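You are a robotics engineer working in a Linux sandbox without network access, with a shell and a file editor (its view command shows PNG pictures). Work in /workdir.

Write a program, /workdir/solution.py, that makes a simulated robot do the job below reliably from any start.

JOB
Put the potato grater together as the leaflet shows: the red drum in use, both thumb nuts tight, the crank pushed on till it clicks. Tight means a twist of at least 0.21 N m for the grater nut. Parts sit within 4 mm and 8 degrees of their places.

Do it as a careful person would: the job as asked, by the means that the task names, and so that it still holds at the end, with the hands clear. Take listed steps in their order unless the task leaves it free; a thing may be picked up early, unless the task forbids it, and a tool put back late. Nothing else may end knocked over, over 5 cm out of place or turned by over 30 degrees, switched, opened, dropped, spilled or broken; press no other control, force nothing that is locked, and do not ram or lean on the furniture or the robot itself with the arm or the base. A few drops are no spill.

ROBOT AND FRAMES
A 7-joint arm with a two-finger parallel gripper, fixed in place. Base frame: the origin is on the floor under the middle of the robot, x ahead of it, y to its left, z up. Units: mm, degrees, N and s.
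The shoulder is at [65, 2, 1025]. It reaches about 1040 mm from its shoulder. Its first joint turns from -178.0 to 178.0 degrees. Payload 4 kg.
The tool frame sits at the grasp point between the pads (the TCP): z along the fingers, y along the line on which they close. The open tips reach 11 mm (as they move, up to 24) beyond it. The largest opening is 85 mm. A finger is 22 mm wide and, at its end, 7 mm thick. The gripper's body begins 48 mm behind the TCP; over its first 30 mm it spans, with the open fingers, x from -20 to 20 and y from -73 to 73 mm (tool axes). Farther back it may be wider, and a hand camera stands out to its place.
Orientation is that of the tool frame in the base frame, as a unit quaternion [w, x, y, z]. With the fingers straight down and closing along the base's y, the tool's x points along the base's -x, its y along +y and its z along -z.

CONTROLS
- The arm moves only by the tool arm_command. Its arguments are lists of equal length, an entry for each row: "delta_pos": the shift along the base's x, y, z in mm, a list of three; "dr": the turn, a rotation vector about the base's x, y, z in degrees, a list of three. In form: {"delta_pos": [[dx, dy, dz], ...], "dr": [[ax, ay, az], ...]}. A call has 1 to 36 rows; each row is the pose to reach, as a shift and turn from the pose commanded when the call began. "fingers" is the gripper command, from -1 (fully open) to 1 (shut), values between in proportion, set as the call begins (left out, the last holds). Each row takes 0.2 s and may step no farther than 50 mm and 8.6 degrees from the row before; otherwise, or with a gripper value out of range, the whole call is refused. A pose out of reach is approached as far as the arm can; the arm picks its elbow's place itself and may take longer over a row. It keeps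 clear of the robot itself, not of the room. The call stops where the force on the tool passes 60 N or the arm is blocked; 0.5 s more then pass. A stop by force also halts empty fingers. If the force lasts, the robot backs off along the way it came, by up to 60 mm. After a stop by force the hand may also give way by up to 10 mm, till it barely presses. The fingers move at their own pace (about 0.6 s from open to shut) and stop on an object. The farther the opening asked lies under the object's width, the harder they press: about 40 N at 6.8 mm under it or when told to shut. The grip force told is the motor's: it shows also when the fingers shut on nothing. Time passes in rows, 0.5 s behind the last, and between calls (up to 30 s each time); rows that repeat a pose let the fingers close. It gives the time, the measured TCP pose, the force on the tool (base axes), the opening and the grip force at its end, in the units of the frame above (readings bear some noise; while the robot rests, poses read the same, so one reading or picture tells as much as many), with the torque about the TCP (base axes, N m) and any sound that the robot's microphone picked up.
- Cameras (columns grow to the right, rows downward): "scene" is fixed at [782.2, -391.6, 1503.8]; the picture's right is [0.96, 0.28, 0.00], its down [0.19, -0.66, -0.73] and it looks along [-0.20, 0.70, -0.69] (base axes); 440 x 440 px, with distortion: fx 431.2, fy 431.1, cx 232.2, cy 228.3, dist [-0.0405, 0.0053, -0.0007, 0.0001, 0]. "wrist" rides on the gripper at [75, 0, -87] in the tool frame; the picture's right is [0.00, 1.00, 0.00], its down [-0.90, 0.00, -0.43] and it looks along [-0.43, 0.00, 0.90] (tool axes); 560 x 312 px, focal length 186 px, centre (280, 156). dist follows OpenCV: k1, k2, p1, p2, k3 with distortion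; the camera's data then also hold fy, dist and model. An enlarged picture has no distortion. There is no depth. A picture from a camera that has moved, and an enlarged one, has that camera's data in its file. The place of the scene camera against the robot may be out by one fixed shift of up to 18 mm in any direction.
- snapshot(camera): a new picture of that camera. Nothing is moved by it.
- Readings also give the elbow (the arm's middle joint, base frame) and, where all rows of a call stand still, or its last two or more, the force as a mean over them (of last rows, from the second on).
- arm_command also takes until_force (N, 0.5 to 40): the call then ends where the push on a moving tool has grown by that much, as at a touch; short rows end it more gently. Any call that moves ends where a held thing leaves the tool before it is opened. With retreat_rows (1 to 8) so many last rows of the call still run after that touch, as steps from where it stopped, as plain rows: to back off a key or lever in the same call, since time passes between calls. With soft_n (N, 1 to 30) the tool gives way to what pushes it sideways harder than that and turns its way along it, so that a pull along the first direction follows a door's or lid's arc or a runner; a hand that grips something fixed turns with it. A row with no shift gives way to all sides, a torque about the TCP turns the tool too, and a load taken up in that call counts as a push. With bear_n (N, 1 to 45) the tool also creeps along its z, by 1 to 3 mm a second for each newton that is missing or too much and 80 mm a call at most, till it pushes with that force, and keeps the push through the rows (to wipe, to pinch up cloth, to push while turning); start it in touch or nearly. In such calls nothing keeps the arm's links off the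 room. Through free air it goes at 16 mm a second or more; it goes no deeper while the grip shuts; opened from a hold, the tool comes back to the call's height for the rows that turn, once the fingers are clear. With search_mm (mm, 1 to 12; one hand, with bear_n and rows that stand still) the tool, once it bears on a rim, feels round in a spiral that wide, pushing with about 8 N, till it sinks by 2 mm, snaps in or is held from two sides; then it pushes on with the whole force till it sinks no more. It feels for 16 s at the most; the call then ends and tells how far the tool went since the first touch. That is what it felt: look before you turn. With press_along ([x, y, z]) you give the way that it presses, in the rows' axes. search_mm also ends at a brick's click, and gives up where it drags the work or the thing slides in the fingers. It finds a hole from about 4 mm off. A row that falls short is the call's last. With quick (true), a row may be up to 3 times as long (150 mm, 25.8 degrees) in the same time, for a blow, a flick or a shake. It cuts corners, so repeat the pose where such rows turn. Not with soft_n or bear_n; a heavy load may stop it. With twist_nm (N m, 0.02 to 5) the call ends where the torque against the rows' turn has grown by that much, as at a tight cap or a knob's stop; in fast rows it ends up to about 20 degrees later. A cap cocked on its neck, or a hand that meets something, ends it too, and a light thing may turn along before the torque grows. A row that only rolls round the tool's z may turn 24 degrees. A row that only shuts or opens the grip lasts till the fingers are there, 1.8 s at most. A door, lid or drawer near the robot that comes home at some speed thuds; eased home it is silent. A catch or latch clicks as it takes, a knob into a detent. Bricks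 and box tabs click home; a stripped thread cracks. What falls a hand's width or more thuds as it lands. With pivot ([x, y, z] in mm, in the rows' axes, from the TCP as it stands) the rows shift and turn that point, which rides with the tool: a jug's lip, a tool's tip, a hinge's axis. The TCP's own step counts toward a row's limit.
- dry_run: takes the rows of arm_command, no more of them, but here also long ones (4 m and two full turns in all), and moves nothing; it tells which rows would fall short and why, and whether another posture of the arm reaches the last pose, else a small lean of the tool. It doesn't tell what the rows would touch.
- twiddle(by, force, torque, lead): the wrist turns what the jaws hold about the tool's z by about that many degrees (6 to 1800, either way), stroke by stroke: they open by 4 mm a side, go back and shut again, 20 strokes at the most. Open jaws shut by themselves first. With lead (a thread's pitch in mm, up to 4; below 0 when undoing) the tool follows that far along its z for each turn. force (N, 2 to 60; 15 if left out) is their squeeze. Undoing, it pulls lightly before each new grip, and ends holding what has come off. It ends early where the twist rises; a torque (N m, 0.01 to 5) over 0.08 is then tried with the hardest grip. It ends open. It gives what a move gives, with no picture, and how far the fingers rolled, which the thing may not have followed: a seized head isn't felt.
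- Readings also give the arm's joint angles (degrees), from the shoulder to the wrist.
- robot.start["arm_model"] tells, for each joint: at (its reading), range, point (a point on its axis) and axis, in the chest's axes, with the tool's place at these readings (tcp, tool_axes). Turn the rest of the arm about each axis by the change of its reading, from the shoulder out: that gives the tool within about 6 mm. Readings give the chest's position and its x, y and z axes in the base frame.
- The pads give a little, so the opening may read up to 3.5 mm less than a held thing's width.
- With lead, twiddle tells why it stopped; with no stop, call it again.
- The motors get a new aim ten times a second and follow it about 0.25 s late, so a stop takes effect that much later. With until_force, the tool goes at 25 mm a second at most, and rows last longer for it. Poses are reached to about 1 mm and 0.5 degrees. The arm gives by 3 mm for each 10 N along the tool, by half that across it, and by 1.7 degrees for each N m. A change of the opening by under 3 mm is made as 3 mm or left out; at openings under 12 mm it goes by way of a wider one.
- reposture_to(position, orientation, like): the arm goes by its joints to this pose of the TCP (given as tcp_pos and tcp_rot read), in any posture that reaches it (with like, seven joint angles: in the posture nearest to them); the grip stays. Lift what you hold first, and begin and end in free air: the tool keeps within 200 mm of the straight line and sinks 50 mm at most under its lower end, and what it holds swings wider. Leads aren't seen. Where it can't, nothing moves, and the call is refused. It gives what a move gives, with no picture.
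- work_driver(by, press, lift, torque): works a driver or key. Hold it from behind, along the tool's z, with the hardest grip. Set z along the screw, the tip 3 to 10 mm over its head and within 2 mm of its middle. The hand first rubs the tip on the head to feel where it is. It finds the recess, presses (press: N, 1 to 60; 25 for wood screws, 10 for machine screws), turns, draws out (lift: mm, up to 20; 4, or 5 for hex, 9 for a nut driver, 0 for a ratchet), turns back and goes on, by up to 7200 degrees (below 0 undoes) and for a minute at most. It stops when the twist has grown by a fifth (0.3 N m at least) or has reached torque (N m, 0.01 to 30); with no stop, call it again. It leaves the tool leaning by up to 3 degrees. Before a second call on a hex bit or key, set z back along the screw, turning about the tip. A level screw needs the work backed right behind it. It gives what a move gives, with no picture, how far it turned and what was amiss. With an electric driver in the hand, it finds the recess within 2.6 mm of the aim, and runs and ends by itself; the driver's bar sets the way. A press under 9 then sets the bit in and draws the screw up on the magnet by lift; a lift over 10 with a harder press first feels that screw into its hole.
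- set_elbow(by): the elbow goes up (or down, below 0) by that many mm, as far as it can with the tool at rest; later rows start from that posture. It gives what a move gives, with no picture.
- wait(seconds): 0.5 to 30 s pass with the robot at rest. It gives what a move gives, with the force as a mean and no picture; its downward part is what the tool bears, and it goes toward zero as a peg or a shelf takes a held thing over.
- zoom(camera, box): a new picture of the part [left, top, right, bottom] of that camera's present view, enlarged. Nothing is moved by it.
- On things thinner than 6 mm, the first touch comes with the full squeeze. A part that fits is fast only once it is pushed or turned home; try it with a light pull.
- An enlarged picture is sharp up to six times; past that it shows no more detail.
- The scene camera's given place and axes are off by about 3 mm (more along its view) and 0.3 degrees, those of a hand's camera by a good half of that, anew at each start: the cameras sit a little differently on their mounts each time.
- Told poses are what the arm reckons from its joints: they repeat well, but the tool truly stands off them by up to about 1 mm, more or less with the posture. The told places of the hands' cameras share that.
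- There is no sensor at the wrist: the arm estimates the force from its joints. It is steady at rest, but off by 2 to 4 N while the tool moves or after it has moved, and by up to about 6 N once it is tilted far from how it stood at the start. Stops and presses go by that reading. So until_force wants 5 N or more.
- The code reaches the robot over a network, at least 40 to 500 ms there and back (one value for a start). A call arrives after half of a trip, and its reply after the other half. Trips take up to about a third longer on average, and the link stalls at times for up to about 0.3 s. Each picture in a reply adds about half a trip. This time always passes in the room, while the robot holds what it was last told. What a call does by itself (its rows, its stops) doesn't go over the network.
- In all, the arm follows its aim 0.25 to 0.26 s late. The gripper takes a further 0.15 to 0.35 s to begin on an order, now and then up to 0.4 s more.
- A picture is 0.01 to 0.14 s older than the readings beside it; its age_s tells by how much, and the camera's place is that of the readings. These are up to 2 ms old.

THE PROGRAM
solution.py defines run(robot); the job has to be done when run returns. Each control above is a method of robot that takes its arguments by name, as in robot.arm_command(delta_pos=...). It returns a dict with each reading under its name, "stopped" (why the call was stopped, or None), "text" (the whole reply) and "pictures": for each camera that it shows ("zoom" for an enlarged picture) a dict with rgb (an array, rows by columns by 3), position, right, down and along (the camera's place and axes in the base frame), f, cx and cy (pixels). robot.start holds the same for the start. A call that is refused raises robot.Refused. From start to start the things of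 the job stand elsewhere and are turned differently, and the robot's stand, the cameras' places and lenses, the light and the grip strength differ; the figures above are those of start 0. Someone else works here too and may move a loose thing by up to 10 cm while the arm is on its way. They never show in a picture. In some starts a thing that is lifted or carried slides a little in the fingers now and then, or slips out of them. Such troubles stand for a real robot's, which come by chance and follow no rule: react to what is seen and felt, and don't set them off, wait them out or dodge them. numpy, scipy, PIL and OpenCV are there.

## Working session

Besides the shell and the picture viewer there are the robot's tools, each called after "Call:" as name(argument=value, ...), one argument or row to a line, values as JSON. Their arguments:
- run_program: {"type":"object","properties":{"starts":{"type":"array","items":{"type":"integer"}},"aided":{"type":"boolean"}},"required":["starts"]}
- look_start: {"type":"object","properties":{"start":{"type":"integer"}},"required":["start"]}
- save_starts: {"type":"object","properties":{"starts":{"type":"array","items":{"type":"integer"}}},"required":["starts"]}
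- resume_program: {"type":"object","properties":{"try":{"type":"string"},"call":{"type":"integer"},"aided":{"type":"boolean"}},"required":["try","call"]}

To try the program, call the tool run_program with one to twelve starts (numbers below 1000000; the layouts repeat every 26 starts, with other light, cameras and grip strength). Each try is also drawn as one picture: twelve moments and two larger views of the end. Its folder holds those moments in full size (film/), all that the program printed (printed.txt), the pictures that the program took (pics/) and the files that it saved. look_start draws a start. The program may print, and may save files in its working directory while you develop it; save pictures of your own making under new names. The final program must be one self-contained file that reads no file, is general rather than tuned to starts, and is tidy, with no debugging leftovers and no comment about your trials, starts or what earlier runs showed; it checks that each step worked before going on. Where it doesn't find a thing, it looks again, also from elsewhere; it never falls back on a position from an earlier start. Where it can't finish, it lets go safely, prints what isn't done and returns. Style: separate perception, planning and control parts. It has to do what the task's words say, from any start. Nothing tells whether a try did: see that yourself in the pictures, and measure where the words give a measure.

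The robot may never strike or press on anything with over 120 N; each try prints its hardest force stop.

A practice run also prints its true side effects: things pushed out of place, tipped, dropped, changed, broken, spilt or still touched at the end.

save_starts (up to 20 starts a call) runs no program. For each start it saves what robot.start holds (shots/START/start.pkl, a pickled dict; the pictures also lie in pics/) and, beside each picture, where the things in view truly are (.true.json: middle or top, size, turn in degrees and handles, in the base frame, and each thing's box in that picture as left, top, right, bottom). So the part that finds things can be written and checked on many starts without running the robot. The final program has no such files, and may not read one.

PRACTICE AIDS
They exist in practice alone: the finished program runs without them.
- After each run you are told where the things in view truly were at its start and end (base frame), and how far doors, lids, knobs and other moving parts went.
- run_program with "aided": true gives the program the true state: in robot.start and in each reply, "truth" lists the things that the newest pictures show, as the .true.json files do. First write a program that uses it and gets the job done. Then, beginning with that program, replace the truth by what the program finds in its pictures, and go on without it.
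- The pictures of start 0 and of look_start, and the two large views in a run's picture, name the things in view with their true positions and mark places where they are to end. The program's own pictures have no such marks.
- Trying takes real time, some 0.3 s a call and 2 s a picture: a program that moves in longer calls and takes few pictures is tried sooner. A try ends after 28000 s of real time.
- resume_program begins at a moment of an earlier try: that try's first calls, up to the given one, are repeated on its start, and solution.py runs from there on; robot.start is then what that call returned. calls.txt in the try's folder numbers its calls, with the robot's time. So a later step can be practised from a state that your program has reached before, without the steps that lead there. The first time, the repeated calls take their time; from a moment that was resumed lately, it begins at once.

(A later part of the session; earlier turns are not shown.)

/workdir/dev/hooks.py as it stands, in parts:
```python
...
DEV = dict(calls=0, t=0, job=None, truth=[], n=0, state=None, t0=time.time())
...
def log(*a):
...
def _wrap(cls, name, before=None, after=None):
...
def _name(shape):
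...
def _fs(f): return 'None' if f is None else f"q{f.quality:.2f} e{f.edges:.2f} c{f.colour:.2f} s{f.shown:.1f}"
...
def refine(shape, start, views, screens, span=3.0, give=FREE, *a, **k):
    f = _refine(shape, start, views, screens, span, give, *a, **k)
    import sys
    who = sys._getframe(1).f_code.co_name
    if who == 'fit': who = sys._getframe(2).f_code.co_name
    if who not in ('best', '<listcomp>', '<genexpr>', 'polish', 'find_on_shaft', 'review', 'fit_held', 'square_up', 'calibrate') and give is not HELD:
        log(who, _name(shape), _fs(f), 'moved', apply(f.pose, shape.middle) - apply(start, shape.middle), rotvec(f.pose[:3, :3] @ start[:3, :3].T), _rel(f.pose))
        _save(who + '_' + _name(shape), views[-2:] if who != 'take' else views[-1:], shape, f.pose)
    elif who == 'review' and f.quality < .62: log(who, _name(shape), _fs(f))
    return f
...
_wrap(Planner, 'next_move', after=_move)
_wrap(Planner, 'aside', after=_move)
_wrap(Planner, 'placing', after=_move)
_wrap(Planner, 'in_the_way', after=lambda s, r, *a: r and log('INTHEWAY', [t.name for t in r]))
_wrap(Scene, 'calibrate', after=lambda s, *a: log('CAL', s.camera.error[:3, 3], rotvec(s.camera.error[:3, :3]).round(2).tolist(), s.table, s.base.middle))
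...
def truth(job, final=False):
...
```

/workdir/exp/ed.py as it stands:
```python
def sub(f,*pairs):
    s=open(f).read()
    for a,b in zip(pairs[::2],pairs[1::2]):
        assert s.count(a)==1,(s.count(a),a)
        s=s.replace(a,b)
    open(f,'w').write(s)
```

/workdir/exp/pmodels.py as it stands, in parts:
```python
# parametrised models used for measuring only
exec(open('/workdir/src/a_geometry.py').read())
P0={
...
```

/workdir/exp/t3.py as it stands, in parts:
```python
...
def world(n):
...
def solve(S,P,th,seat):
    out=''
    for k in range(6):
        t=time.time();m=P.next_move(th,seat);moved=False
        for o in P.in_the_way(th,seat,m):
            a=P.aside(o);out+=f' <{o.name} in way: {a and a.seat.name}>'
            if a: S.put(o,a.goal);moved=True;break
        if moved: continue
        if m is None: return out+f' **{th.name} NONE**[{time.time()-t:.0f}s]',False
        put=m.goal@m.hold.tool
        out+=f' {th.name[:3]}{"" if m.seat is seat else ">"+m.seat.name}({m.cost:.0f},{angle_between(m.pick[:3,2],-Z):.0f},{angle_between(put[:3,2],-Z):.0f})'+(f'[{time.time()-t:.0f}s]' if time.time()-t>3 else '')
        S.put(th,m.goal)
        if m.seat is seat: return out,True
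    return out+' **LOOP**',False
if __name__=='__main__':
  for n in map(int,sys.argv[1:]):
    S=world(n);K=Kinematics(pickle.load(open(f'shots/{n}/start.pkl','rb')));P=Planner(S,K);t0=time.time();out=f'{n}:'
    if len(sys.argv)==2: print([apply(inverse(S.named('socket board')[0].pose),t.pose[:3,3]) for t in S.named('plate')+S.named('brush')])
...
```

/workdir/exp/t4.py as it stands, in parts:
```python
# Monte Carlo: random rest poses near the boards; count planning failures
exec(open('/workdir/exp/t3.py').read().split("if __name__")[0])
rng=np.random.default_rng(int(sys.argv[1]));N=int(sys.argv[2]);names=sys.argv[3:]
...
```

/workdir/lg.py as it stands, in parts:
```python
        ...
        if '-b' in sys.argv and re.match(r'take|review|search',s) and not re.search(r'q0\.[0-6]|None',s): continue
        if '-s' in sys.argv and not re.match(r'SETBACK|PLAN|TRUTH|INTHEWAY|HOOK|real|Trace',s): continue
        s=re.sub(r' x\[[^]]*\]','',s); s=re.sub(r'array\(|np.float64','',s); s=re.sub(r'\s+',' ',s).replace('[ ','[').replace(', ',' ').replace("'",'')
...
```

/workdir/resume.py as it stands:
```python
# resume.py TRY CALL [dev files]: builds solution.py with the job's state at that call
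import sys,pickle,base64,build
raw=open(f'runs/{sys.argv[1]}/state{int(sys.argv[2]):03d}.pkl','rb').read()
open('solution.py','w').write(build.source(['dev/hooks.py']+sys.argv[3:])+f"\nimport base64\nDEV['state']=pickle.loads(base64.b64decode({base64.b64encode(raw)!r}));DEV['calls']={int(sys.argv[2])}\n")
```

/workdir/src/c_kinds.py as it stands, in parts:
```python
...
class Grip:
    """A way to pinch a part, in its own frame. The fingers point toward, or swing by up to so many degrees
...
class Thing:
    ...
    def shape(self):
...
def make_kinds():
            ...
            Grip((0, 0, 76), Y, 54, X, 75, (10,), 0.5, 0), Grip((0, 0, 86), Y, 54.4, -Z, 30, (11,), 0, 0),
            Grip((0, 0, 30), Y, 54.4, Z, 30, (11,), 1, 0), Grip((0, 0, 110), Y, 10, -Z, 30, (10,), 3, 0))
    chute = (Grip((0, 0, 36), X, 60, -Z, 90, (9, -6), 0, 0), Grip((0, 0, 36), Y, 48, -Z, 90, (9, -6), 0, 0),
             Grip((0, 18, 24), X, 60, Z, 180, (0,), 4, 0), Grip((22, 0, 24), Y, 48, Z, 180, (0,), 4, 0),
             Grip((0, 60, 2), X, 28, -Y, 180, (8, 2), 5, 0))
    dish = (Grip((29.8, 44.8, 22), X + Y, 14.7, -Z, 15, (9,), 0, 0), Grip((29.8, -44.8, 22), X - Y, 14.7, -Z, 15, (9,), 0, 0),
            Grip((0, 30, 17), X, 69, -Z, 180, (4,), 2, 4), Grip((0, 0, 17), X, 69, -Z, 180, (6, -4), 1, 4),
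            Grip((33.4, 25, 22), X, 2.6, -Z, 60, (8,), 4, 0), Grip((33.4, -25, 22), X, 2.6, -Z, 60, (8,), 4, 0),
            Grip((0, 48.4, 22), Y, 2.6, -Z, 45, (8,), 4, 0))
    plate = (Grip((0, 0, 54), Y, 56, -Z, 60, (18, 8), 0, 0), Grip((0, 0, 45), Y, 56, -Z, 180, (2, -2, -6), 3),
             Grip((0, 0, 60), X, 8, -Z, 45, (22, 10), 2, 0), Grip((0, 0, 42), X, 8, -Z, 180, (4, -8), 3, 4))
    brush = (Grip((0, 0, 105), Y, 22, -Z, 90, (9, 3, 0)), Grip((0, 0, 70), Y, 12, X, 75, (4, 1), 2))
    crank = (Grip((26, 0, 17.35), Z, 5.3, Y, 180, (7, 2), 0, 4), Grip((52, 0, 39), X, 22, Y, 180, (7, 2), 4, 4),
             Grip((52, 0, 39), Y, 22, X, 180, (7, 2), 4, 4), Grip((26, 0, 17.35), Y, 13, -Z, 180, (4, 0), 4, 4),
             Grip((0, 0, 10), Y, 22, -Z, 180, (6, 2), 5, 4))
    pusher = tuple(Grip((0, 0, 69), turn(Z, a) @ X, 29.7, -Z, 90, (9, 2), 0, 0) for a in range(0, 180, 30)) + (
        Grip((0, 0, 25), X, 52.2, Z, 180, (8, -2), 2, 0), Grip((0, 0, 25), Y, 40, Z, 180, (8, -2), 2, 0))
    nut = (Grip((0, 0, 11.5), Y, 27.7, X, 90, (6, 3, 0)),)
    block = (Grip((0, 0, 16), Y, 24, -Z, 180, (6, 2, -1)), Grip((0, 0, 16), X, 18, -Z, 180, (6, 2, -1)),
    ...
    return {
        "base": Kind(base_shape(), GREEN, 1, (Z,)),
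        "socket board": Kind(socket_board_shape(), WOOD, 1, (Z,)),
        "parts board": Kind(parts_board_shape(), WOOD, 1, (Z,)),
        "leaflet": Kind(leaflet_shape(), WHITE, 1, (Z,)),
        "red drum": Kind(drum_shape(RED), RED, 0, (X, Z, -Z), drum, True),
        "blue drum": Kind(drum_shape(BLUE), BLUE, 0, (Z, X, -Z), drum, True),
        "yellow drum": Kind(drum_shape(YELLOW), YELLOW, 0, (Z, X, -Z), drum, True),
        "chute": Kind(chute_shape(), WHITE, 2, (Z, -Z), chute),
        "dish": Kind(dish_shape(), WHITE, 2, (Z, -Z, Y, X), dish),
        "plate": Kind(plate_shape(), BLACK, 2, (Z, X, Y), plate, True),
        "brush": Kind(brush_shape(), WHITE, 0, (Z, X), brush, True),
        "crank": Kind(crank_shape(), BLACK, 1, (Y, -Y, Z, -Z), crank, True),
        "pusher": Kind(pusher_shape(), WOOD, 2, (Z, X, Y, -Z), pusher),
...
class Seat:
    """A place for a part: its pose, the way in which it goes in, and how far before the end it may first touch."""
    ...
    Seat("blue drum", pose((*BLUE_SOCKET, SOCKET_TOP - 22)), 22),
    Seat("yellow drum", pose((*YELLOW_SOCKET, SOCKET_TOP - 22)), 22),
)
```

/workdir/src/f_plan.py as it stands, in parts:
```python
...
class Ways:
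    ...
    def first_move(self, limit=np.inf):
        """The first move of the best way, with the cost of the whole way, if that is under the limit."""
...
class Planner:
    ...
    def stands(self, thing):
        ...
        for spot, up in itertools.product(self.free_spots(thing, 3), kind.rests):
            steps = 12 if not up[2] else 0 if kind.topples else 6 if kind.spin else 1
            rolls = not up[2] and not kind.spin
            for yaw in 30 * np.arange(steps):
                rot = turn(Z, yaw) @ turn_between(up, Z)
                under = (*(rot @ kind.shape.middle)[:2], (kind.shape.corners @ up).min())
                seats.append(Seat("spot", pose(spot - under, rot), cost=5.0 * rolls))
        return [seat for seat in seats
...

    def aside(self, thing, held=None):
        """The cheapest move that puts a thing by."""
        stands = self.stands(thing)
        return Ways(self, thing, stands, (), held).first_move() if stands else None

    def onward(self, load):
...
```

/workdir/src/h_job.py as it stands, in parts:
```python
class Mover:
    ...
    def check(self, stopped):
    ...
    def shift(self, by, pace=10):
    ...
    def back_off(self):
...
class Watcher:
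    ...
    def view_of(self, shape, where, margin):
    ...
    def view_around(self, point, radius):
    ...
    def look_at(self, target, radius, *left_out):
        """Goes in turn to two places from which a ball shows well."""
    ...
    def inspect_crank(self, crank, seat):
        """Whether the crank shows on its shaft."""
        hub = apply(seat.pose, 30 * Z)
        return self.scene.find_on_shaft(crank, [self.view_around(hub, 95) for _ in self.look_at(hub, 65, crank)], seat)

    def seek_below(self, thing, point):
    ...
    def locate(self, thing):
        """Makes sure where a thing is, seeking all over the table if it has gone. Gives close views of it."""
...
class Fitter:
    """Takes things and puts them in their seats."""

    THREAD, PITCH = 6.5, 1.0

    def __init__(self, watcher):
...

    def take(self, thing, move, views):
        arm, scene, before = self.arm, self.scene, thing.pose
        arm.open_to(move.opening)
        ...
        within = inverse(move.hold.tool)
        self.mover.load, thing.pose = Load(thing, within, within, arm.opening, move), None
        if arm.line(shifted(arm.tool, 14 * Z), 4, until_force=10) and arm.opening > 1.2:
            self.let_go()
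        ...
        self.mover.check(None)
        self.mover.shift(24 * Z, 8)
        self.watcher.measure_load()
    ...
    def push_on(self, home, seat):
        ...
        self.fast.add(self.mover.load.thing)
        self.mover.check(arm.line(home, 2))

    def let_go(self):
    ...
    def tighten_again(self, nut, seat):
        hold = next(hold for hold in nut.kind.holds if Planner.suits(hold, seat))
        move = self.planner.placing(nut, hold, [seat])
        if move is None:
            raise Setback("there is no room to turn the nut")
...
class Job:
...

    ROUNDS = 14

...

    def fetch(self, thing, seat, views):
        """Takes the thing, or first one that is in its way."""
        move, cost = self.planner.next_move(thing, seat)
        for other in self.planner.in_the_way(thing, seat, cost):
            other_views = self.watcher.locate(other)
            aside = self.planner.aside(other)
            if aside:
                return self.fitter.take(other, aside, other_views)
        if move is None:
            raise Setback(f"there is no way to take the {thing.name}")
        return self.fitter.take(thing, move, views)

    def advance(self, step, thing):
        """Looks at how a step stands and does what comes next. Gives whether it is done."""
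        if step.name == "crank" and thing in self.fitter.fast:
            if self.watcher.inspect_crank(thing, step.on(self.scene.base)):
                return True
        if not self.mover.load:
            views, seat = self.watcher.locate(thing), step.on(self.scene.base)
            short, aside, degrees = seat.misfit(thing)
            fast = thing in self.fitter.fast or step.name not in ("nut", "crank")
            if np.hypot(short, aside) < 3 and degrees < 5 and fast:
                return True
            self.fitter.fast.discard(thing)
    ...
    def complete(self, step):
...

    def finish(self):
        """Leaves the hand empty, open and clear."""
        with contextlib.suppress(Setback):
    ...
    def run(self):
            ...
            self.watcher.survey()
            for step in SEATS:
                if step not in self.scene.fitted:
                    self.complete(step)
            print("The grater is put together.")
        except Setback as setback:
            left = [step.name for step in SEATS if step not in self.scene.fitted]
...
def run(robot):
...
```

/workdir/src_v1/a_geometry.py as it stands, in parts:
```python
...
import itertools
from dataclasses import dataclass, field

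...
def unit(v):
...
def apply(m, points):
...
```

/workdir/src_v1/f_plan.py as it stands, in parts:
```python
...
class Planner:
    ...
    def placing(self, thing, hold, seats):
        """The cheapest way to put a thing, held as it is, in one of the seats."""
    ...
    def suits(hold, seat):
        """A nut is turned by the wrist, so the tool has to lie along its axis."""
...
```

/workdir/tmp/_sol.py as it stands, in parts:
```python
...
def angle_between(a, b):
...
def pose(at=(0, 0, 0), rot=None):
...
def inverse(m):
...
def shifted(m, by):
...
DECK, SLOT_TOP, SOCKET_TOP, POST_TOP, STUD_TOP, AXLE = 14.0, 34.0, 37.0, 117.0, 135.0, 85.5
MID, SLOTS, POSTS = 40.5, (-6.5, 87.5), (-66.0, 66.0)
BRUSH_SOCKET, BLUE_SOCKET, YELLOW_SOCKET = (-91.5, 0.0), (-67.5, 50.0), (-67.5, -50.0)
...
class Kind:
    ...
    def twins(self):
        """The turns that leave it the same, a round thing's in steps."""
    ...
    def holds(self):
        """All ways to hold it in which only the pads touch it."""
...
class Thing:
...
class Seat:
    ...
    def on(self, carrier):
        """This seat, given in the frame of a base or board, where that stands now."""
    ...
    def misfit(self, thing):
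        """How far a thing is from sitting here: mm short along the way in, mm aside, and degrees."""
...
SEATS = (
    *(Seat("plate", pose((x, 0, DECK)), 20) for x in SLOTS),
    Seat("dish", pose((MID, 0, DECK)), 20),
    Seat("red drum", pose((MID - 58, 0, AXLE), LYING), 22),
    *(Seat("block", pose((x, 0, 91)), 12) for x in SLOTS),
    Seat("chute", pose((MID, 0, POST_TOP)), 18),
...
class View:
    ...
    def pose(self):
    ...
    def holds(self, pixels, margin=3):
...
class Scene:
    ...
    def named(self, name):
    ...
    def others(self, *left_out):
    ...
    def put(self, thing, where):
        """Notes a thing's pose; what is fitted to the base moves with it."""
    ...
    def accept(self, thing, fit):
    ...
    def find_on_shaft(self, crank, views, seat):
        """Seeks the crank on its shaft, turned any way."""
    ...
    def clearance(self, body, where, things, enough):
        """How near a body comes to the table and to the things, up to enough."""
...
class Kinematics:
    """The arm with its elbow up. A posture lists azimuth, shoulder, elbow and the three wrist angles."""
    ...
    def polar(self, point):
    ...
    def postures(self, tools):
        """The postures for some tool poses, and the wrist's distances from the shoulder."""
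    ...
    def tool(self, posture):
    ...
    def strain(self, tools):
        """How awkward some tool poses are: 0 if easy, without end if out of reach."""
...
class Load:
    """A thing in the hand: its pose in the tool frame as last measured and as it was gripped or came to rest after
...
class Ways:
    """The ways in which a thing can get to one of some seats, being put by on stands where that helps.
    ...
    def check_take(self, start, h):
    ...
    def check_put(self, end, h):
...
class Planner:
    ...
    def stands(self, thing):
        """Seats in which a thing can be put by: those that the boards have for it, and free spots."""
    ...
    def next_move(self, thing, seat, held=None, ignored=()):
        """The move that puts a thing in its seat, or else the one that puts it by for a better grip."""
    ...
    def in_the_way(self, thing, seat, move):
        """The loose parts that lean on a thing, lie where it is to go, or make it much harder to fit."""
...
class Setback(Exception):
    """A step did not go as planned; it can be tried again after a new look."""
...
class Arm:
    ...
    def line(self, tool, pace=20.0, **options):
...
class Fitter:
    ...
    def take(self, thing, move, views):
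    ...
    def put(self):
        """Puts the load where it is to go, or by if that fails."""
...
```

```bash
cd /workdir && cat > exp/t5.py <<'EOF'
exec(open('/workdir/exp/t3.py').read().split("if __name__")[0])
from collections import Counter
for f in sys.argv[1:]:
    n,k,M=pickle.load(open(f'tmp/fail_{f}.pkl','rb'))
    S=world(n);K=Kinematics(pickle.load(open(f'shots/{n}/start.pkl','rb')));P=Planner(S,K)
    for s0 in SEATS[:k]:
        th=[t for t in S.named(s0.name) if t not in S.fitted.values()][0];S.put(th,s0.on(S.base).pose);S.fitted[s0]=th
    th=[t for t in S.named(SEATS[k].name) if t not in S.fitted.values()][0];S.put(th,M);seat=SEATS[k].on(S.base)
    o,ok=solve(S,P,th,seat);print(f,o)
    if ok: continue
    st=P.stands(th);W=Ways(P,th,[seat],st)
    ok=[h for h in range(len(W.holds)) if np.isfinite(W.take[0,h]) and np.isfinite(W.check_take(0,h))]
    print('  takes',Counter((W.holds[h].width,round(angle_between(W.takes[0,h][0][:3,2],-Z)/15)*15) for h in ok))
    ok2=[h for h in range(len(W.holds)) if np.isfinite(W.put[0,h]) and np.isfinite(W.check_put(0,h))]
    print('  puts',Counter((W.holds[h].width,round(angle_between((W.puts[0,h]@W.holds[h].tool)[:3,2],-Z)/15)*15) for h in ok2))
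    faces={}
    for i,s in enumerate(st): faces.setdefault((s.name,tuple(s.pose[2,:3].round()+0)),[]).append(i+1)
    for key,I in faces.items():
        good=np.isfinite(W.put[I]).any(0);print('  ',key,len(I),'holds',good.sum(),'from start',good[ok].sum(),'to seat',good[ok2].sum())
EOF
python3 exp/t5.py 1_18 1_35 2_94 2_11 2_102 1_26
```

```text
1_18  **plate NONE**[1s]
  takes Counter({(8, 15): 12, (8, 0): 12})
  puts Counter({(56, 15): 62, (56, 0): 34, (8, 0): 8})
   ('slot', (np.float64(0.0), np.float64(0.0), np.float64(1.0))) 2 holds 258 from start 0 to seat 104
   ('spot', (np.float64(1.0), np.float64(0.0), np.float64(0.0))) 20 holds 220 from start 0 to seat 0
   ('spot', (np.float64(0.0), np.float64(1.0), np.float64(0.0))) 33 holds 146 from start 24 to seat 0
1_35  **plate NONE**[1s]
  takes Counter({(8, 15): 36, (8, 0): 12, (8, 30): 10})
  puts Counter({(56, 15): 62, (56, 0): 34, (56, 30): 22, (8, 0): 8})
   ('slot', (np.float64(0.0), np.float64(0.0), np.float64(1.0))) 2 holds 336 from start 0 to seat 126
   ('spot', (np.float64(1.0), np.float64(0.0), np.float64(0.0))) 32 holds 220 from start 0 to seat 0
   ('spot', (np.float64(0.0), np.float64(1.0), np.float64(0.0))) 36 holds 146 from start 58 to seat 0
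2_94  **plate NONE**[1s]
  takes Counter({(8, 45): 12, (8, 60): 6})
  puts Counter({(56, 15): 62, (56, 0): 34, (56, 30): 22, (8, 0): 8})
   ('slot', (np.float64(0.0), np.float64(0.0), np.float64(1.0))) 2 holds 336 from start 0 to seat 126
   ('spot', (np.float64(1.0), np.float64(0.0), np.float64(0.0))) 32 holds 220 from start 0 to seat 0
   ('spot', (np.float64(0.0), np.float64(1.0), np.float64(0.0))) 36 holds 146 from start 18 to seat 0
2_11  **chute NONE**[0s]
  takes Counter({(28, 30): 8, (28, 15): 8, (28, 0): 4, (28, 45): 3, (60, 30): 2, (60, 45): 2, (48, 15): 1})
  puts Counter({(60, 30): 12, (60, 15): 12, (48, 15): 12, (60, 75): 10, (60, 60): 10, (60, 45): 10, (28, 15): 8, (60, 0): 6, (48, 0): 6, (48, 30): 5, (28, 75): 4, (28, 60): 4, (28, 45): 4, (28, 30): 4, (28, 0): 4})
   ('spot', (np.float64(0.0), np.float64(0.0), np.float64(1.0))) 15 holds 127 from start 0 to seat 95
   ('spot', (np.float64(0.0), np.float64(0.0), np.float64(-1.0))) 18 holds 49 from start 28 to seat 0
2_102  **dish NONE**[1s]
  takes Counter()
  puts Counter({(14.7, 0): 2})
   ('spot', (np.float64(0.0), np.float64(0.0), np.float64(1.0))) 14 holds 192 from start 0 to seat 2
   ('spot', (np.float64(0.0), np.float64(0.0), np.float64(-1.0))) 14 holds 125 from start 0 to seat 0
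   ('spot', (np.float64(0.0), np.float64(1.0), np.float64(0.0))) 36 holds 271 from start 0 to seat 0
   ('spot', (np.float64(1.0), np.float64(0.0), np.float64(0.0))) 32 holds 14 from start 0 to seat 0
1_26  **yellow drum NONE**[0s]
  takes Counter()
  puts Counter({(54, 75): 4, (54, 45): 4, (54.4, 30): 4, (54.4, 15): 4, (10, 30): 4, (10, 15): 4, (54, 60): 3, (54, 30): 2, (54.4, 0): 2, (10, 0): 2})
   ('socket', (np.float64(0.0), np.float64(0.0), np.float64(1.0))) 2 holds 37 from start 0 to seat 33
   ('cradle', (np.float64(-1.0), np.float64(0.0), np.float64(0.0))) 2 holds 61 from start 0 to seat 25
   ('spot', (np.float64(1.0), np.float64(0.0), np.float64(0.0))) 36 holds 61 from start 0 to seat 25
```

```bash
cd /workdir && cat > /tmp/t.py <<'EOF'
exec(open('/workdir/exp/t3.py').read().split("if __name__")[0])
from collections import Counter
def case(f):
    n,k,M=pickle.load(open(f'tmp/fail_{f}.pkl','rb'))
    S=world(n);K=Kinematics(pickle.load(open(f'shots/{n}/start.pkl','rb')));P=Planner(S,K)
    for s0 in SEATS[:k]:
        th=[t for t in S.named(s0.name) if t not in S.fitted.values()][0];S.put(th,s0.on(S.base).pose);S.fitted[s0]=th
    th=[t for t in S.named(SEATS[k].name) if t not in S.fitted.values()][0];S.put(th,M);seat=SEATS[k].on(S.base)
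    return S,P,th,seat
S,P,th,seat=case('1_35')
st=P.stands(th);W=Ways(P,th,[seat],st)
sw=lambda h:(W.holds[h].width,round(angle_between(W.holds[h].tool[:3,2],-Z)))
print('all',sorted(Counter(sw(h) for h in range(len(W.holds))).items()))
faces={}
for i,s in enumerate(st): faces.setdefault((s.name,tuple(s.pose[2,:3].round()+0)),[]).append(i+1)
faces['seat']=[0]
for key,I in faces.items():
    good=np.flatnonzero(np.isfinite(W.put[I]).any(0));print(key,sorted(Counter(sw(h) for h in good).items()))
    if len(I)<3: print('  true',sorted(Counter(sw(h) for h in good if any(np.isfinite(W.put[i,h]) and np.isfinite(W.check_put(i,h)) for i in I)).items()))
S,P,th,seat=case('1_26');W=Ways(P,th,[seat]);print(th.pose,P.kinematics.polar(th.middle),np.isfinite(W.take_ease[0]).sum(),[(o.name,round(S.clearance(th.shape,shifted(th.pose,300*Z),[Thing(o.name,o.kind,shifted(o.pose,300*Z))],99))) for o in S.others(th)])
EOF
python3 /tmp/t.py
```

```text
all [((8, 0), 8), ((8, 45), 12), ((8, 60), 20), ((8, 75), 24), ((8, 90), 24), ((8, 105), 24), ((8, 120), 12), ((8, 135), 12), ((8, 150), 12), ((8, 165), 12), ((8, 180), 6), ((56, 0), 34), ((56, 15), 68), ((56, 30), 68), ((56, 45), 68), ((56, 60), 68), ((56, 75), 60), ((56, 90), 60), ((56, 105), 60), ((56, 120), 60), ((56, 135), 60), ((56, 150), 60), ((56, 165), 40), ((56, 180), 20)]
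('slot', (np.float64(0.0), np.float64(0.0), np.float64(1.0))) [((8, 0), 8), ((56, 0), 34), ((56, 15), 68), ((56, 30), 68), ((56, 45), 68), ((56, 60), 68), ((56, 75), 22)]
  true [((8, 0), 8), ((56, 0), 34), ((56, 15), 68), ((56, 30), 68), ((56, 45), 68), ((56, 60), 68), ((56, 75), 2)]
('spot', (np.float64(1.0), np.float64(0.0), np.float64(0.0))) [((56, 30), 4), ((56, 45), 12), ((56, 60), 24), ((56, 75), 40), ((56, 90), 60), ((56, 105), 40), ((56, 120), 24), ((56, 135), 12), ((56, 150), 4)]
('spot', (np.float64(0.0), np.float64(1.0), np.float64(0.0))) [((8, 45), 12), ((8, 60), 20), ((8, 75), 24), ((8, 90), 24), ((8, 105), 24), ((8, 120), 12), ((8, 135), 12), ((8, 150), 12), ((8, 165), 6)]
seat [((8, 0), 8), ((56, 0), 34), ((56, 15), 68), ((56, 30), 68), ((56, 45), 68), ((56, 60), 68), ((56, 75), 36)]
  true [((8, 0), 8), ((56, 0), 34), ((56, 15), 62), ((56, 30), 22)]
[[  0.58  -0.     0.81 793.33]
 [  0.81   0.    -0.58 131.23]
 [  0.     1.     0.   768.31]
 [  0.     0.     0.     1.  ]] (793.9303158713763, 6.622122572074622) 45 [('base', 99), ('socket board', 99), ('parts board', 99), ('leaflet', 1), ('red drum', 99), ('blue drum', 99), ('chute', 99), ('dish', 99), ('plate', 99), ('plate', 99), ('brush', 99), ('crank', 99), ('pusher', 99), ('nut', 99), ('nut', 99), ('block', 99), ('block', 99)]
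```

```bash
cd /workdir && cat >> /tmp/t.py <<'EOF'
print('----')
S,P,th,seat=case('1_35');st=P.stands(th)
for h in th.kind.holds:
    if h.width==8 and round(angle_between(h.tool[:3,2],-Z))==45:
        T=st[0].pose@th.kind.twins@h.tool
        print(h.tool[:3,3],h.tool[:3,2],P.kinematics.strain(T),P.kinematics.postures(T)[0].round().tolist(),P.kinematics.postures(T)[1])
EOF
python3 /tmp/t.py | sed -n '/----/,$p' | head -8
```

```text
----
[ 0.   22.96 64.96] [ 0.   -0.71 -0.71] [inf inf] [[59.0, 75.0, 32.0, 11.0, 116.0, 15.0], [85.0, 39.0, 141.0, -141.0, 46.0, 1.0]] [706.51 262.98]
[ 0.   20.13 67.79] [ 0.   -0.71 -0.71] [inf inf] [[59.0, 74.0, 34.0, 11.0, 115.0, 14.0], [85.0, 39.0, 141.0, -141.0, 45.0, -0.0]] [703.81 265.29]
[ 0.   25.79 62.13] [ 0.   -0.71 -0.71] [inf inf] [[59.0, 76.0, 31.0, 11.0, 117.0, 15.0], [86.0, 40.0, 142.0, -141.0, 46.0, 2.0]] [709.22 260.71]
[ 0.   22.96 64.96] [ 0.   -0.71 -0.71] [inf inf] [[59.0, 75.0, 32.0, 11.0, 116.0, -165.0], [85.0, 39.0, 141.0, -141.0, 46.0, -179.0]] [706.51 262.98]
[ 0.   25.79 62.13] [ 0.   -0.71 -0.71] [inf inf] [[59.0, 76.0, 31.0, 11.0, 117.0, -165.0], [86.0, 40.0, 142.0, -141.0, 46.0, -178.0]] [709.22 260.71]
[ 0.   20.13 67.79] [ 0.   -0.71 -0.71] [inf inf] [[59.0, 74.0, 34.0, 11.0, 115.0, -166.0], [85.0, 39.0, 141.0, -141.0, 45.0, 180.0]] [703.81 265.29]
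[  0.   -22.96  64.96] [ 0.    0.71 -0.71] [inf inf] [[85.0, 39.0, 141.0, -141.0, 46.0, -179.0], [59.0, 75.0, 32.0, 11.0, 116.0, -165.0]] [262.98 706.51]
```

```bash
cd /workdir && cat > /tmp/e4.py <<'EOF'
import sys; sys.path.insert(0,'/workdir/exp')
from ed import sub
sub('src/c_kinds.py','Grip((0, 0, 42), X, 8, -Z, 180, (4, -8), 3, 4))','Grip((0, 0, 50), X, 8, -Z, 180, (4, -3, -10), 3, 4))',
'''            Grip((0, 48.4, 22), Y, 2.6, -Z, 45, (8,), 4, 0))''','''            Grip((0, 48.4, 22), Y, 2.6, -Z, 45, (8,), 4, 0), Grip((28, 0, 14.85), Z, 29.7, -X, 60, (5,), 4, 0))''',
'WHITE, 2, (Z, -Z), chute)','WHITE, 2, (Z, -Z, -unit((43.8, 0, 26))), chute)')
sub('src/f_plan.py','''            steps = 12 if not up[2] else 0 if kind.topples else 6 if kind.spin else 1
            rolls = not up[2] and not kind.spin
''','''            lying = abs(up[2]) < 1
            steps = 12 if lying else 0 if kind.topples else 6 if kind.spin else 1
''','cost=5.0 * rolls))','cost=5.0 * (lying and not kind.spin)))',
'''    def aside(self, thing, held=None):
        """The cheapest move that puts a thing by."""
        stands = self.stands(thing)
        return Ways(self, thing, stands, (), held).first_move() if stands else None
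''','''    def aside(self, thing, held=None, clear_of=()):
        """The cheapest move that puts a thing by, if it can be well away from some points."""
        def away(stand, points):
            return min((np.linalg.norm(apply(stand.pose, thing.shape.middle) - point) for point in points), default=np.inf)

        stands = [stand for stand in self.stands(thing) if held or away(stand, [thing.middle]) > 50]
        stands = [replace(stand, cost=stand.cost + max(170 - away(stand, clear_of), 0) / 3) for stand in stands]
        return Ways(self, thing, stands, (), held).first_move() if stands else None
''')
sub('src/a_geometry.py','import dataclass, field','import dataclass, field, replace')
sub('exp/t3.py','a=P.aside(o);','a=P.aside(o,clear_of=[th.middle]);')
EOF
python3 /tmp/e4.py; (timeout 550 python3 exp/t4.py 1 130 > tmp/a.txt & timeout 550 python3 exp/t4.py 2 130 > tmp/b.txt; wait; cat tmp/a.txt tmp/b.txt)
```

```text
3 13 yellow drum up [1. 0. 0.] r 794 h 0  **yellow drum NONE**[0s]
   -> 26
10 6 chute up [-0. -0. -1.] r 741 h 10  chu>spot(45,0,59) chu>spot(28,31,31) chu>spot(18,61,60) chu(1,15,15)
{'nut': (15, 15), 'blue drum': (13, 13), 'plate': (15, 15), 'crank': (11, 11), 'chute': (9, 9), 'red drum': (6, 6), 'pusher': (12, 12), 'block': (19, 19), 'brush': (10, 10), 'dish': (9, 9), 'yellow drum': (10, 11)}
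10 6 chute up [-0. -0. -1.] r 531 h 0  chu>spot(42,15,44) chu>spot(28,31,31) chu>spot(18,61,60) chu(1,15,15)
{'red drum': (10, 10), 'plate': (17, 17), 'blue drum': (14, 14), 'block': (23, 23), 'nut': (20, 20), 'pusher': (11, 11), 'dish': (5, 5), 'chute': (6, 6), 'brush': (7, 7), 'yellow drum': (8, 8), 'crank': (9, 9)}
```

```bash
cd /workdir && for s in 2 4 5 9; do python3 lg.py 016_start$s -s | grep TRUTH | sed -n '4p;9,10p;14p'; done; grep -n "STEP crank" runs/016_start5/log.txt; python3 lg.py 016_start5 $(grep "STEP crank" runs/016_start5/log.txt | sed 's/\[\([0-9]*\) .*/\1/') $(grep "STEP pusher" runs/016_start5/log.txt | sed 's/\[\([0-9]*\) .*/\1/') -a | tail -32
```

```text
216 TRUTH 4 worst 1.4 baseoff [-0.3 -0.2 0.3] 
453 TRUTH 9 worst 1.4 baseoff [-0.3 -0.2 0.3] 
488 TRUTH 10 worst 2.8 baseoff [-0.3 -0.2 0.3] red drum[-2.6 0.9 -0.5]t0
623 TRUTH 14 worst 94.7 baseoff [-0.3 -0.2 0.3] red drum[-2.6 0.9 -0.5]t0 block[-94.7 0.5 -0.5]t0
213 TRUTH 4 worst 1.0 baseoff [0.1 -0.4 0.7] 
509 TRUTH 9 worst 1.9 baseoff [0.1 -1.4 0.7] 
577 TRUTH 10 worst 3.5 baseoff [0.1 -1.4 0.7] red drum[-3.4 -0.6 -0.5]t0 crank[-2.6 -1.6 -0.5]t0
714 TRUTH 14 worst 3.5 baseoff [0.1 -1.4 0.7] red drum[-3.4 -0.6 -0.5]t0 crank[-2.6 -1.6 -0.5]t0
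247 TRUTH 4 worst 1.4 baseoff [-1.1 0.7 1.2] 
454 TRUTH 9 worst 1.5 baseoff [-1.1 0.7 1.2] 
487 TRUTH 10 worst 2.1 baseoff [-1.1 0.7 1.2] red drum[-2. 0. -0.5]t0 block[-1.7 -1.1 -0.5]t0 crank[-2. -0.1 -0.5]t0
621 TRUTH 14 worst 2.1 baseoff [-1.1 0.7 1.2] red drum[-2. 0. -0.5]t0 block[-1.7 -1.1 -0.5]t0 crank[-2. -0.1 -0.5]t0
221 TRUTH 4 worst 0.8 baseoff [-0.9 0.8 0.8] 
454 TRUTH 9 worst 1.3 baseoff [-0.9 0.8 0.8] 
488 TRUTH 10 worst 3.7 baseoff [-0.9 0.8 0.8] block[-3.7 -0.4 0.5]t1
648 TRUTH 14 worst 2.7 baseoff [-0.9 0.8 0.8] crank[-0.3 -2.6 -0.5]t0
424:[454 1045s] STEP crank
458  . 14 [667.8 61.4 842.9] F [0.6 1.6 -1.3] w 85.1 
460 search crank 2 q0.84 e0.84 c0.85 s7.6 ([614.8 83.2 761.9]) 90 [194. -133.8 20.7] z[0.89 -0.46 -0.0])
460 square crank 0.0 err[-0.2 1.2 1. ] t0
460 PLAN crank (crank 4.6 open 23.3 w 5.3 tcp [31.8 21.7 17.4]) lean 15 15)
461  . 1 {fingers: 0.45} [667.8 61.5 843.3] F [0.9 1.6 -1.1] w 23.2 
462  . 14 [620.6 104.7 825.8] F [-0.6 0.2 -0.8] w 23.2 
463 take crank q0.88 e0.89 c0.86 s5.0 moved [0.4 0.3 0.1] [-0. 0.1 -0.2] [194.2 -133.2 20.9] z[0.88 -0.47 -0.0]
463 take crank q0.85 e0.84 c0.86 s8.1 moved [0.1 0.1 0. ] [-0. 0. -0.] [194.1 -133.6 20.7] z[0.89 -0.46 -0.0]
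464  . 12 {until_force: 9} [612.3 95.1 784.4] F [0.4 0.2 -0.4] w 23.2 
465  . 1 {fingers: 1.0} [612.3 95.2 784.7] F [0.0 0.2 -0.9] w 5.6 
466  . 5 {until_force: 10} [612.1 95.0 798.2] F [-0.1 -0.2 -1.2] w 5.6 
467  . 4 [611.4 94.8 822.3] F [1.7 -1.1 -1.9] w 5.6 
468 held crank q0.81 e0.80 c0.84 s3.1 moved [0.4 0. 1. ] [-0. 0.1 -0. ] err[1.3 -0.6 -0.9] t0
469  . 12 [595.3 259.5 848.5] F [0.1 0.1 -0.4] w 5.6 
470 held crank q0.83 e0.82 c0.83 s3.1 moved [0.2 -0.1 0.7] [0. -0.1 -0.1] err[0.5 -0.4 -0.3] t-0
471 sight base q0.77 e0.73 c0.83 s2.3 moved [0.4 0.1 -0.4] [0. 0. 0.1] [0.3 0.3 -0.4] z[0.0 -0.0 1.0]
472  . 4 [590.2 261.7 849.4] F [0.2 -0.6 -0.4] w 5.6 
473 held crank q0.82 e0.81 c0.84 s3.1 moved [0.4 -0.1 1. ] [0. 0.1 -0.1] err[0.8 -0.5 -1. ] t-0
474 sight base q0.69 e0.72 c0.64 s2.2 moved [0.4 0.1 -0.3] [0. 0. 0.1] [0.3 0.3 -0.3] z[0.0 -0.0 1.0]
475  . 11 {until_force: 7} [568.5 270.3 848.5] F [1.2 0.9 -0.9] w 5.6 
475 INSERT crank short -3.0
476  . 3 [566.7 270.7 849.4] F [2.5 0.9 -1.9] w 5.6 
477  . 2 [565.0 271.0 849.8] F [3.5 -0.1 -2.7] w 5.6 
478  . 2 [564.0 271.9 849.7] F [4.6 -1.1 -2.5] w 5.6 heard: snap
479  . 5 [570.7 269.9 848.9] F [0.6 -0.8 -1.8] w 5.6 
480  . 1 {fingers: 0.62} [570.7 270.0 849.0] F [1.4 -0.8 -1.0] w 16.0 
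481  . 6 [575.0 280.4 892.4] F [0.7 -0.4 -1.7] w 16.0 
482  . 12 [622.4 258.0 907.8] F [-0.6 1.2 -0.4] w 16.0 
483  . 1 {fingers: -1.0} [622.5 258.1 908.3] F [-0.5 1.2 -0.4] w 85.1 
485  . 14 [594.4 182.9 908.5] F [1.5 0.6 -0.9] w 85.1 
487 TRUTH 10 worst 2.1 baseoff [-1.1 0.7 1.2] red drum[-2. 0. -0.5]t0 block[-1.7 -1.1 -0.5]t0 crank[-2. -0.1 -0.5]t0
487 STEP pusher
```

```bash
cd /workdir && cat > /tmp/e5.py <<'EOF'
import sys; sys.path.insert(0,'/workdir/exp')
from ed import sub
sub('src/h_job.py',
'''    def take(self, thing, move, views):
''','''    def take(self, thing, move, views, step=None, out=Z):
        """Grips a thing and draws it out of its place."""
''',
'Load(thing, within, within, arm.opening, move), None','Load(thing, within, within, arm.opening, move, step), None',
'shifted(arm.tool, 14 * Z), 4, until_force=10)','shifted(arm.tool, 14 * out), 4, until_force=10)',
'self.mover.shift(24 * Z, 8)','self.mover.shift(24 * out, 8)',
'''        hold = next(hold for hold in nut.kind.holds if Planner.suits(hold, seat))
        move = self.planner.placing(nut, hold, [seat])
''','''        hold = min(nut.kind.holds, key=lambda hold: hold.cost + hold.tool[2, 2])
        move = Ways(self.planner, nut, [seat], held=hold).first_move()
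''',
'''    def fetch(self, thing, seat, views):
        """Takes the thing, or first one that is in its way."""
        move, cost = self.planner.next_move(thing, seat)
        for other in self.planner.in_the_way(thing, seat, cost):
            other_views = self.watcher.locate(other)
            aside = self.planner.aside(other)
            if aside:
                return self.fitter.take(other, aside, other_views)
        if move is None:
            raise Setback(f"there is no way to take the {thing.name}")
        return self.fitter.take(thing, move, views)
''','''    def fetch(self, thing, seat, views):
        """Takes the thing, or first one that is in its way."""
        move = self.planner.next_move(thing, seat)
        for other in self.planner.in_the_way(thing, seat, move):
            other_views = self.watcher.locate(other)
            aside = self.planner.aside(other, clear_of=[thing.middle, seat.pose[:3, 3]])
            if aside:
                return self.fitter.take(other, aside, other_views)
        if move is None:
            raise Setback(f"there is no way to take the {thing.name}")
        short, aside, _ = seat.misfit(thing)
        return self.fitter.take(thing, move, views, seat.pattern, -seat.way if aside < 5 and abs(short) < seat.engage else Z)
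''')
sub('dev/hooks.py',"_wrap(Planner, 'placing', after=_move)\n","")
EOF
python3 /tmp/e5.py; cat > /tmp/t.py <<'EOF'
exec(open('/workdir/exp/t3.py').read().split("if __name__")[0])
for n in range(13):
    S=world(n);L=S.named('leaflet')[0];W=apply(L.pose,np.vstack([L.shape.wire,L.shape.skin_at]));W=W[W[:,2]>S.table+190]
    print(n,[round(np.linalg.norm(W[:,:2]-apply(S.base.pose,(MID,y,0))[:2],axis=1).min()) for y in POSTS],end='; ')
EOF
python3 /tmp/t.py; cat > dev/x4.py <<'EOF'
def peek(job, tag):
    T = job.arm.robot.r.snapshot(camera='scene').get('truth', []); DEV['calls'] += 1
    T = T + job.arm.robot.r.snapshot(camera='wrist').get('truth', []); DEV['calls'] += 1
    b = inverse(job.scene.base.pose); out = {}
    for t in T:
        c = apply(b, t['centre'])
        if t['name'] in ('side plate', 'bearing block', 'coarse drum', 'grater crank', 'grater base', 'catch dish'):
            ref = {'side plate': SLOTS, 'bearing block': SLOTS, 'coarse drum': [MID + 10], 'grater crank': [MID + 64 + 29], 'grater base': [0], 'catch dish': [MID]}[t['name']]
            k = np.abs(c[0] - np.array(ref)).argmin(); out[t['name'].split()[1][:5] + str(k)] = f"{c[0] - ref[k]:.1f}/{t['tilt']:.0f}"
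    log('PEEK', tag, ' '.join(f'{k}={v}' for k, v in sorted(out.items())), job.arm.reply['contact_force'])
def push_on(self, home, seat):
    arm, clicks, job = self.arm, self.arm.clicks, DEV['job']
    peek(job, 'before')
    for depth in list(np.arange(-9, 0, 3)) + list(np.arange(0, 19, 1.5)):
        if arm.clicks > clicks: break
        arm.line(shifted(home, depth * seat.way), 2); peek(job, f'd{depth}')
    for depth in (4, 2, 0, -2, -3, -4):
        arm.line(shifted(home, depth * seat.way), 2); peek(job, f'back{depth}')
    self.let_go(); peek(job, 'open'); self.mover.back_off(); peek(job, 'off')
    raise SystemExit
Fitter.push_on = push_on
def main(job):
    try: job.run()
    except SystemExit: pass
EOF
grep STEP runs/016_start9/log.txt | tr '\n' ' '; python3 resume.py 016_start9 454 dev/x4.py
```

```text
0 [283, 413]; 1 [360, 482]; 2 [321, 434]; 3 [284, 243]; 4 [248, 370]; 5 [382, 264]; 6 [264, 396]; 7 [429, 369]; 8 [393, 280]; 9 [376, 245]; 10 [333, 261]; 11 [341, 274]; 12 [367, 425]; [75 88s] STEP plate [110 182s] STEP plate [147 250s] STEP dish [185 318s] STEP red drum [221 377s] STEP block [255 434s] STEP block [320 548s] STEP chute [351 599s] STEP nut [390 844s] STEP nut [454 1119s] STEP crank [488 1181s] STEP pusher [524 1248s] STEP brush [557 1308s] STEP blue drum [589 1361s] STEP yellow drum [649 1498s] STEP  
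```

Call:
resume_program(
  try="016_start9",
  call=454,
  aided=true,
)

```text
start 9: the program ran to its end; ended at 1205 s after 74 calls; force stops 0; side effects: none; picture: runs/017_start9/film.png
truly, at the start (base frame, mm): grater base middle [441.0, -82.0, 807.0], turned -81.0 degrees; side plate middle [295.0, 160.0, 794.0], turned -90.0 degrees; bearing block middle [547.0, -545.0, 757.0], turned -157.0 degrees; fine drum middle [573.0, 366.0, 767.0], turned -20.0 degrees; side plate middle [295.0, 100.0, 794.0], turned -90.0 degrees; bearing block middle [409.0, -521.0, 762.0], turned 38.0 degrees; medium drum middle [525.0, 120.0, 820.0], turned -90.0 degrees; catch dish middle [295.0, 249.0, 765.0], turned 158.0 degrees; coarse drum middle [279.0, -380.0, 778.0], turned -180.0 degrees; feed chute middle [510.0, -380.0, 774.0], turned 0.0 degrees; potato pusher middle [414.0, 210.0, 788.0], turned 162.0 degrees; drum brush middle [425.0, 150.0, 810.0], turned -90.0 degrees; grater nut middle [489.0, -493.0, 759.0], turned 56.0 degrees; grater nut middle [488.0, -541.0, 751.0], turned -8.0 degrees; grater crank middle [381.0, -379.0, 761.0], turned 0.0 degrees; parts board middle [405.0, -410.0, 747.0], turned -90.0 degrees
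truly, at the end (base frame, mm): grater base middle [441.0, -82.0, 807.0], turned -81.0 degrees; side plate middle [439.0, -75.0, 798.0], turned 99.0 degrees; bearing block middle [454.0, -169.0, 843.0], turned -81.0 degrees; fine drum middle [573.0, 366.0, 767.0], turned -20.0 degrees; side plate middle [454.0, -168.0, 798.0], turned 99.0 degrees; medium drum middle [525.0, 120.0, 820.0], turned -90.0 degrees; catch dish middle [447.0, -122.0, 769.0], turned 99.0 degrees; coarse drum middle [449.0, -134.0, 825.0], turned -171.0 degrees; feed chute middle [447.0, -121.0, 881.0], turned 99.0 degrees; potato pusher middle [414.0, 210.0, 788.0], turned 162.0 degrees; drum brush middle [425.0, 150.0, 810.0], turned -90.0 degrees; grater nut middle [382.0, -132.0, 871.0], turned -31.0 degrees; grater nut middle [512.0, -111.0, 871.0], turned 157.0 degrees; grater crank middle [461.0, -216.0, 799.0], turned -171.0 degrees; potato grater leaflet middle [749.0, -92.0, 873.0], turned -73.0 degrees; parts board middle [405.0, -410.0, 747.0], turned -90.0 degrees
```

```bash
cd /workdir; grep -E "PEEK|snap|SETBACK|Trace|Error" runs/017_start9/log.txt | cut -c1-220
```

```text
[477 1159s] PEEK before base0=0.9/0 block0=0.2/0 block1=1.3/0 crank0=19.7/90 dish0=0.8/0 drum0=1.0/90 plate0=0.3/0 plate1=0.4/0 [-0.3, -1.5, -1.8]
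[480 1162s] PEEK d-9 base0=0.9/0 block0=0.2/0 block1=1.3/0 crank0=9.5/90 dish0=0.8/0 drum0=1.0/90 plate0=0.3/0 plate1=0.4/0 [-1.8, -2.1, -1.4]
[483 1165s] PEEK d-6 base0=0.9/0 block0=-1.8/2 block1=1.3/0 crank0=6.4/90 dish0=0.8/0 drum0=-1.0/90 plate0=-0.7/2 plate1=0.4/0 [0.4, -1.7, -1.5]
[486 1168s] PEEK d-3 base0=0.9/0 block1=1.3/0 crank0=3.3/90 dish0=0.8/0 drum0=-1.1/90 plate0=-0.7/2 plate1=0.4/0 [0.8, -2.4, -2.1]
[489 1170s] PEEK d0.0 base0=0.9/0 block1=0.4/0 crank0=0.5/90 dish0=0.8/0 drum0=-2.1/90 plate0=-0.7/2 plate1=0.4/0 [0.0, -2.0, -1.2]
[492 1173s] PEEK d1.5 base0=0.9/0 block1=-0.6/1 crank0=-1.8/90 dish0=0.8/0 drum0=-3.2/90 plate0=-0.7/2 plate1=-0.6/1 [1.2, -1.9, -1.1]
[495 1175s] PEEK d3.0 base0=0.9/0 block1=1.3/0 crank0=-2.8/90 dish0=0.8/0 drum0=-4.2/90 plate0=-1.7/2 plate1=0.4/0 [-0.3, -2.6, -1.4]
[498 1178s] PEEK d4.5 base0=0.9/0 block1=1.3/0 crank0=-3.8/90 dish0=0.8/0 drum0=-5.2/90 plate0=-1.8/3 plate1=0.4/0 [0.3, -2.5, -2.1]
[501 1180s] PEEK d6.0 base0=0.9/0 block1=1.3/0 crank0=-5.6/90 dish0=0.8/0 drum0=-7.2/90 plate0=-1.8/4 plate1=0.4/0 [0.3, -2.6, -1.4]
[502 1183s]   . arm_com 2  [492.2, -188.7, 832.7] F [-0.2, -3.5, -1.3] M [0.3, 0.06, -0.09] w 5.6 q [-19  54  -7  68  17  86  17] heard: snap
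[504 1183s] PEEK d7.5 base0=0.9/0 block1=0.4/0 crank0=-7.7/90 dish0=0.8/0 drum0=-7.2/90 plate0=-2.8/4 plate1=0.4/0 [-0.2, -3.5, -1.3]
[507 1185s] PEEK back4 base0=0.9/0 block1=1.3/0 crank0=-4.8/90 dish0=0.8/0 drum0=-4.2/90 plate0=-0.8/2 plate1=0.4/0 [1.0, -2.4, -3.0]
[510 1188s] PEEK back2 base0=0.9/0 block1=0.4/0 crank0=-1.6/90 dish0=0.8/0 drum0=-2.3/90 plate0=0.2/0 plate1=0.4/0 [-0.2, -1.1, -1.9]
[513 1190s] PEEK back0 base0=0.9/0 block1=0.4/0 crank0=0.5/90 dish0=0.8/0 drum0=0.9/90 plate0=0.2/0 plate1=0.4/0 [0.5, -1.2, -2.3]
[516 1193s] PEEK back-2 base0=0.9/0 block1=0.4/0 crank0=1.3/90 dish0=0.8/0 drum0=0.9/90 plate0=0.2/0 plate1=0.4/0 [0.9, -1.3, -2.3]
[519 1195s] PEEK back-3 base0=0.9/0 block0=1.1/1 block1=1.3/0 crank0=3.3/90 dish0=0.8/0 drum0=2.8/90 plate0=1.1/1 plate1=0.4/0 [0.8, -1.0, -1.2]
[522 1198s] PEEK back-4 base0=0.9/0 block0=0.0/0 block1=2.3/1 crank0=3.5/90 dish0=0.8/0 drum0=4.0/90 plate0=0.2/0 plate1=0.4/1 [0.1, -1.2, -2.0]
[525 1200s] PEEK open base0=0.9/0 block0=0.0/0 block1=1.3/0 crank0=2.9/90 dish0=0.8/0 drum0=3.0/90 plate0=0.2/0 plate1=0.4/0 [0.0, -1.3, -1.0]
[528 1204s] PEEK off base0=0.9/0 block1=1.3/0 crank0=2.9/90 dish0=0.8/0 drum0=3.0/90 plate0=0.2/0 plate1=0.4/0 [-0.6, -1.6, -0.7]
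```

```bash
cd /workdir && cat > /tmp/e6.py <<'EOF'
import sys; sys.path.insert(0,'/workdir/exp')
from ed import sub
sub('src/h_job.py',
'''        """Whether the crank shows on its shaft."""
        hub = apply(seat.pose, 30 * Z)
        return self.scene.find_on_shaft(crank, [self.view_around(hub, 95) for _ in self.look_at(hub, 65, crank)], seat)
''','''        """Gives close views of the crank, if it shows on its shaft."""
        hub = apply(seat.pose, 30 * Z)
        views = [self.view_around(hub, 95) for _ in self.look_at(hub, 65, crank)]
        return views if views and self.scene.find_on_shaft(crank, views, seat) else None

    def doubtful_steps(self):
        """Looks the grater over, and gives the steps whose parts do not show in their seats any more."""
        scene, base, steps = self.scene, self.scene.base, []
        views = [self.view_of(base.shape, base.pose, 50) for _ in self.look_at(base.middle + 30 * Z, 140)]
        scene.accept(base, scene.fit(base, views))
        for step, thing in scene.fitted.items():
            fit = scene.fit(thing, views, give=(2, 2, 2, 3, 3, 3))
            short, aside, degrees = step.on(base).misfit(Thing(thing.name, thing.kind, fit.pose))
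            if fit.shown > 2 and (fit.quality < 0.5 or np.hypot(short, aside) > 4 or degrees > 8):
                steps.append(step)
        return steps
''',
'''    def take(self, thing, move, views, step=None, out=Z):
        """Grips a thing and draws it out of its place."""
        arm, scene''','''    def grip(self, thing, move, views, step=None):
        arm, scene''',
'''arm.opening, move, step), None
        if arm.line(''','''arm.opening, move, step), None

    def take(self, thing, move, views, step=None, out=Z):
        """Grips a thing and draws it out of its place."""
        arm = self.arm
        self.grip(thing, move, views, step)
        if arm.line(''',
'''        self.mover.check(arm.line(home, 2))
''','''        self.mover.check(arm.line(shifted(home, -self.PLAY * seat.way), 2))

    def centre(self, crank, seat, views):
        """Takes the crank where it hangs, and slides the drum to the middle by it."""
        short = seat.misfit(crank)[0]
        move = Ways(self.planner, crank, [Seat("shaft", crank.pose)]).first_move()
        if move:
            self.grip(crank, move, views)
            try:
                self.arm.line(shifted(self.arm.tool, short * seat.way), 1.5, until_force=10)
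            finally:
                self.let_go()
            self.mover.back_off()
''',
'''    THREAD, PITCH = 6.5, 1.0
''','''    THREAD, PITCH, PLAY = 6.5, 1.0, 2.3
''',
'''        if step.name == "crank" and thing in self.fitter.fast:
            if self.watcher.inspect_crank(thing, step.on(self.scene.base)):
                return True
''','''        if step.name == "crank" and thing in self.fitter.fast:
            seat = step.on(self.scene.base)
            for tries_left in (2, 1, 0):
                views = self.watcher.inspect_crank(thing, seat)
                if views and (abs(seat.misfit(thing)[0]) < 2.8 or not tries_left):
                    return True
                if views:
                    self.fitter.centre(thing, seat, views)
''',
'ROUNDS = 14','ROUNDS = 20',
'''            for step in SEATS:
                if step not in self.scene.fitted:
                    self.complete(step)
            print("The grater is put together.")
''','''            for step in SEATS:
                if step not in self.scene.fitted:
                    self.complete(step)
            self.check_all()
''',
'''    def finish(self):
''','''    def check_all(self):
        """Looks the finished grater over. Parts that merely stand in it are put right; others are named."""
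        doubtful = self.watcher.doubtful_steps()
        for step in [step for step in LOOSE_SEATS if step in doubtful]:
            doubtful.remove(step)
            del self.scene.fitted[step]
            self.complete(step)
        print("The grater is put together.", *(f"The {step.name} may have shifted." for step in doubtful))

    def finish(self):
''')
sub('src/c_kinds.py','''    Seat("yellow drum", pose((*YELLOW_SOCKET, SOCKET_TOP - 22)), 22),
)''','''    Seat("yellow drum", pose((*YELLOW_SOCKET, SOCKET_TOP - 22)), 22),
)
LOOSE_SEATS = SEATS[-4:]''')
sub('dev/hooks.py',"if who not in ('best',","if who == 'doubtful_steps': log('FINAL', _name(shape), _fs(f))\n    elif who not in ('best',","_wrap(Planner, 'aside'","_wrap(Watcher, 'doubtful_steps', after=lambda s, r: (log('DOUBT', [x.name for x in r]), DEV['truth'] and truth(DEV['job'])))\n_wrap(Planner, 'aside'")
sub('lg.py',"SETBACK|PLAN|","DOUBT|SETBACK|PLAN|")
EOF
python3 /tmp/e6.py && python3 build.py dev/hooks.py && python3 -c "import solution" ; rm -f log.txt; rm -rf runs/014_*/pics runs/016_*/pics runs/00*/pics; df -h . | tail -1
```

```text
/dev/vda        252G  3.1G   79G   4% /
```

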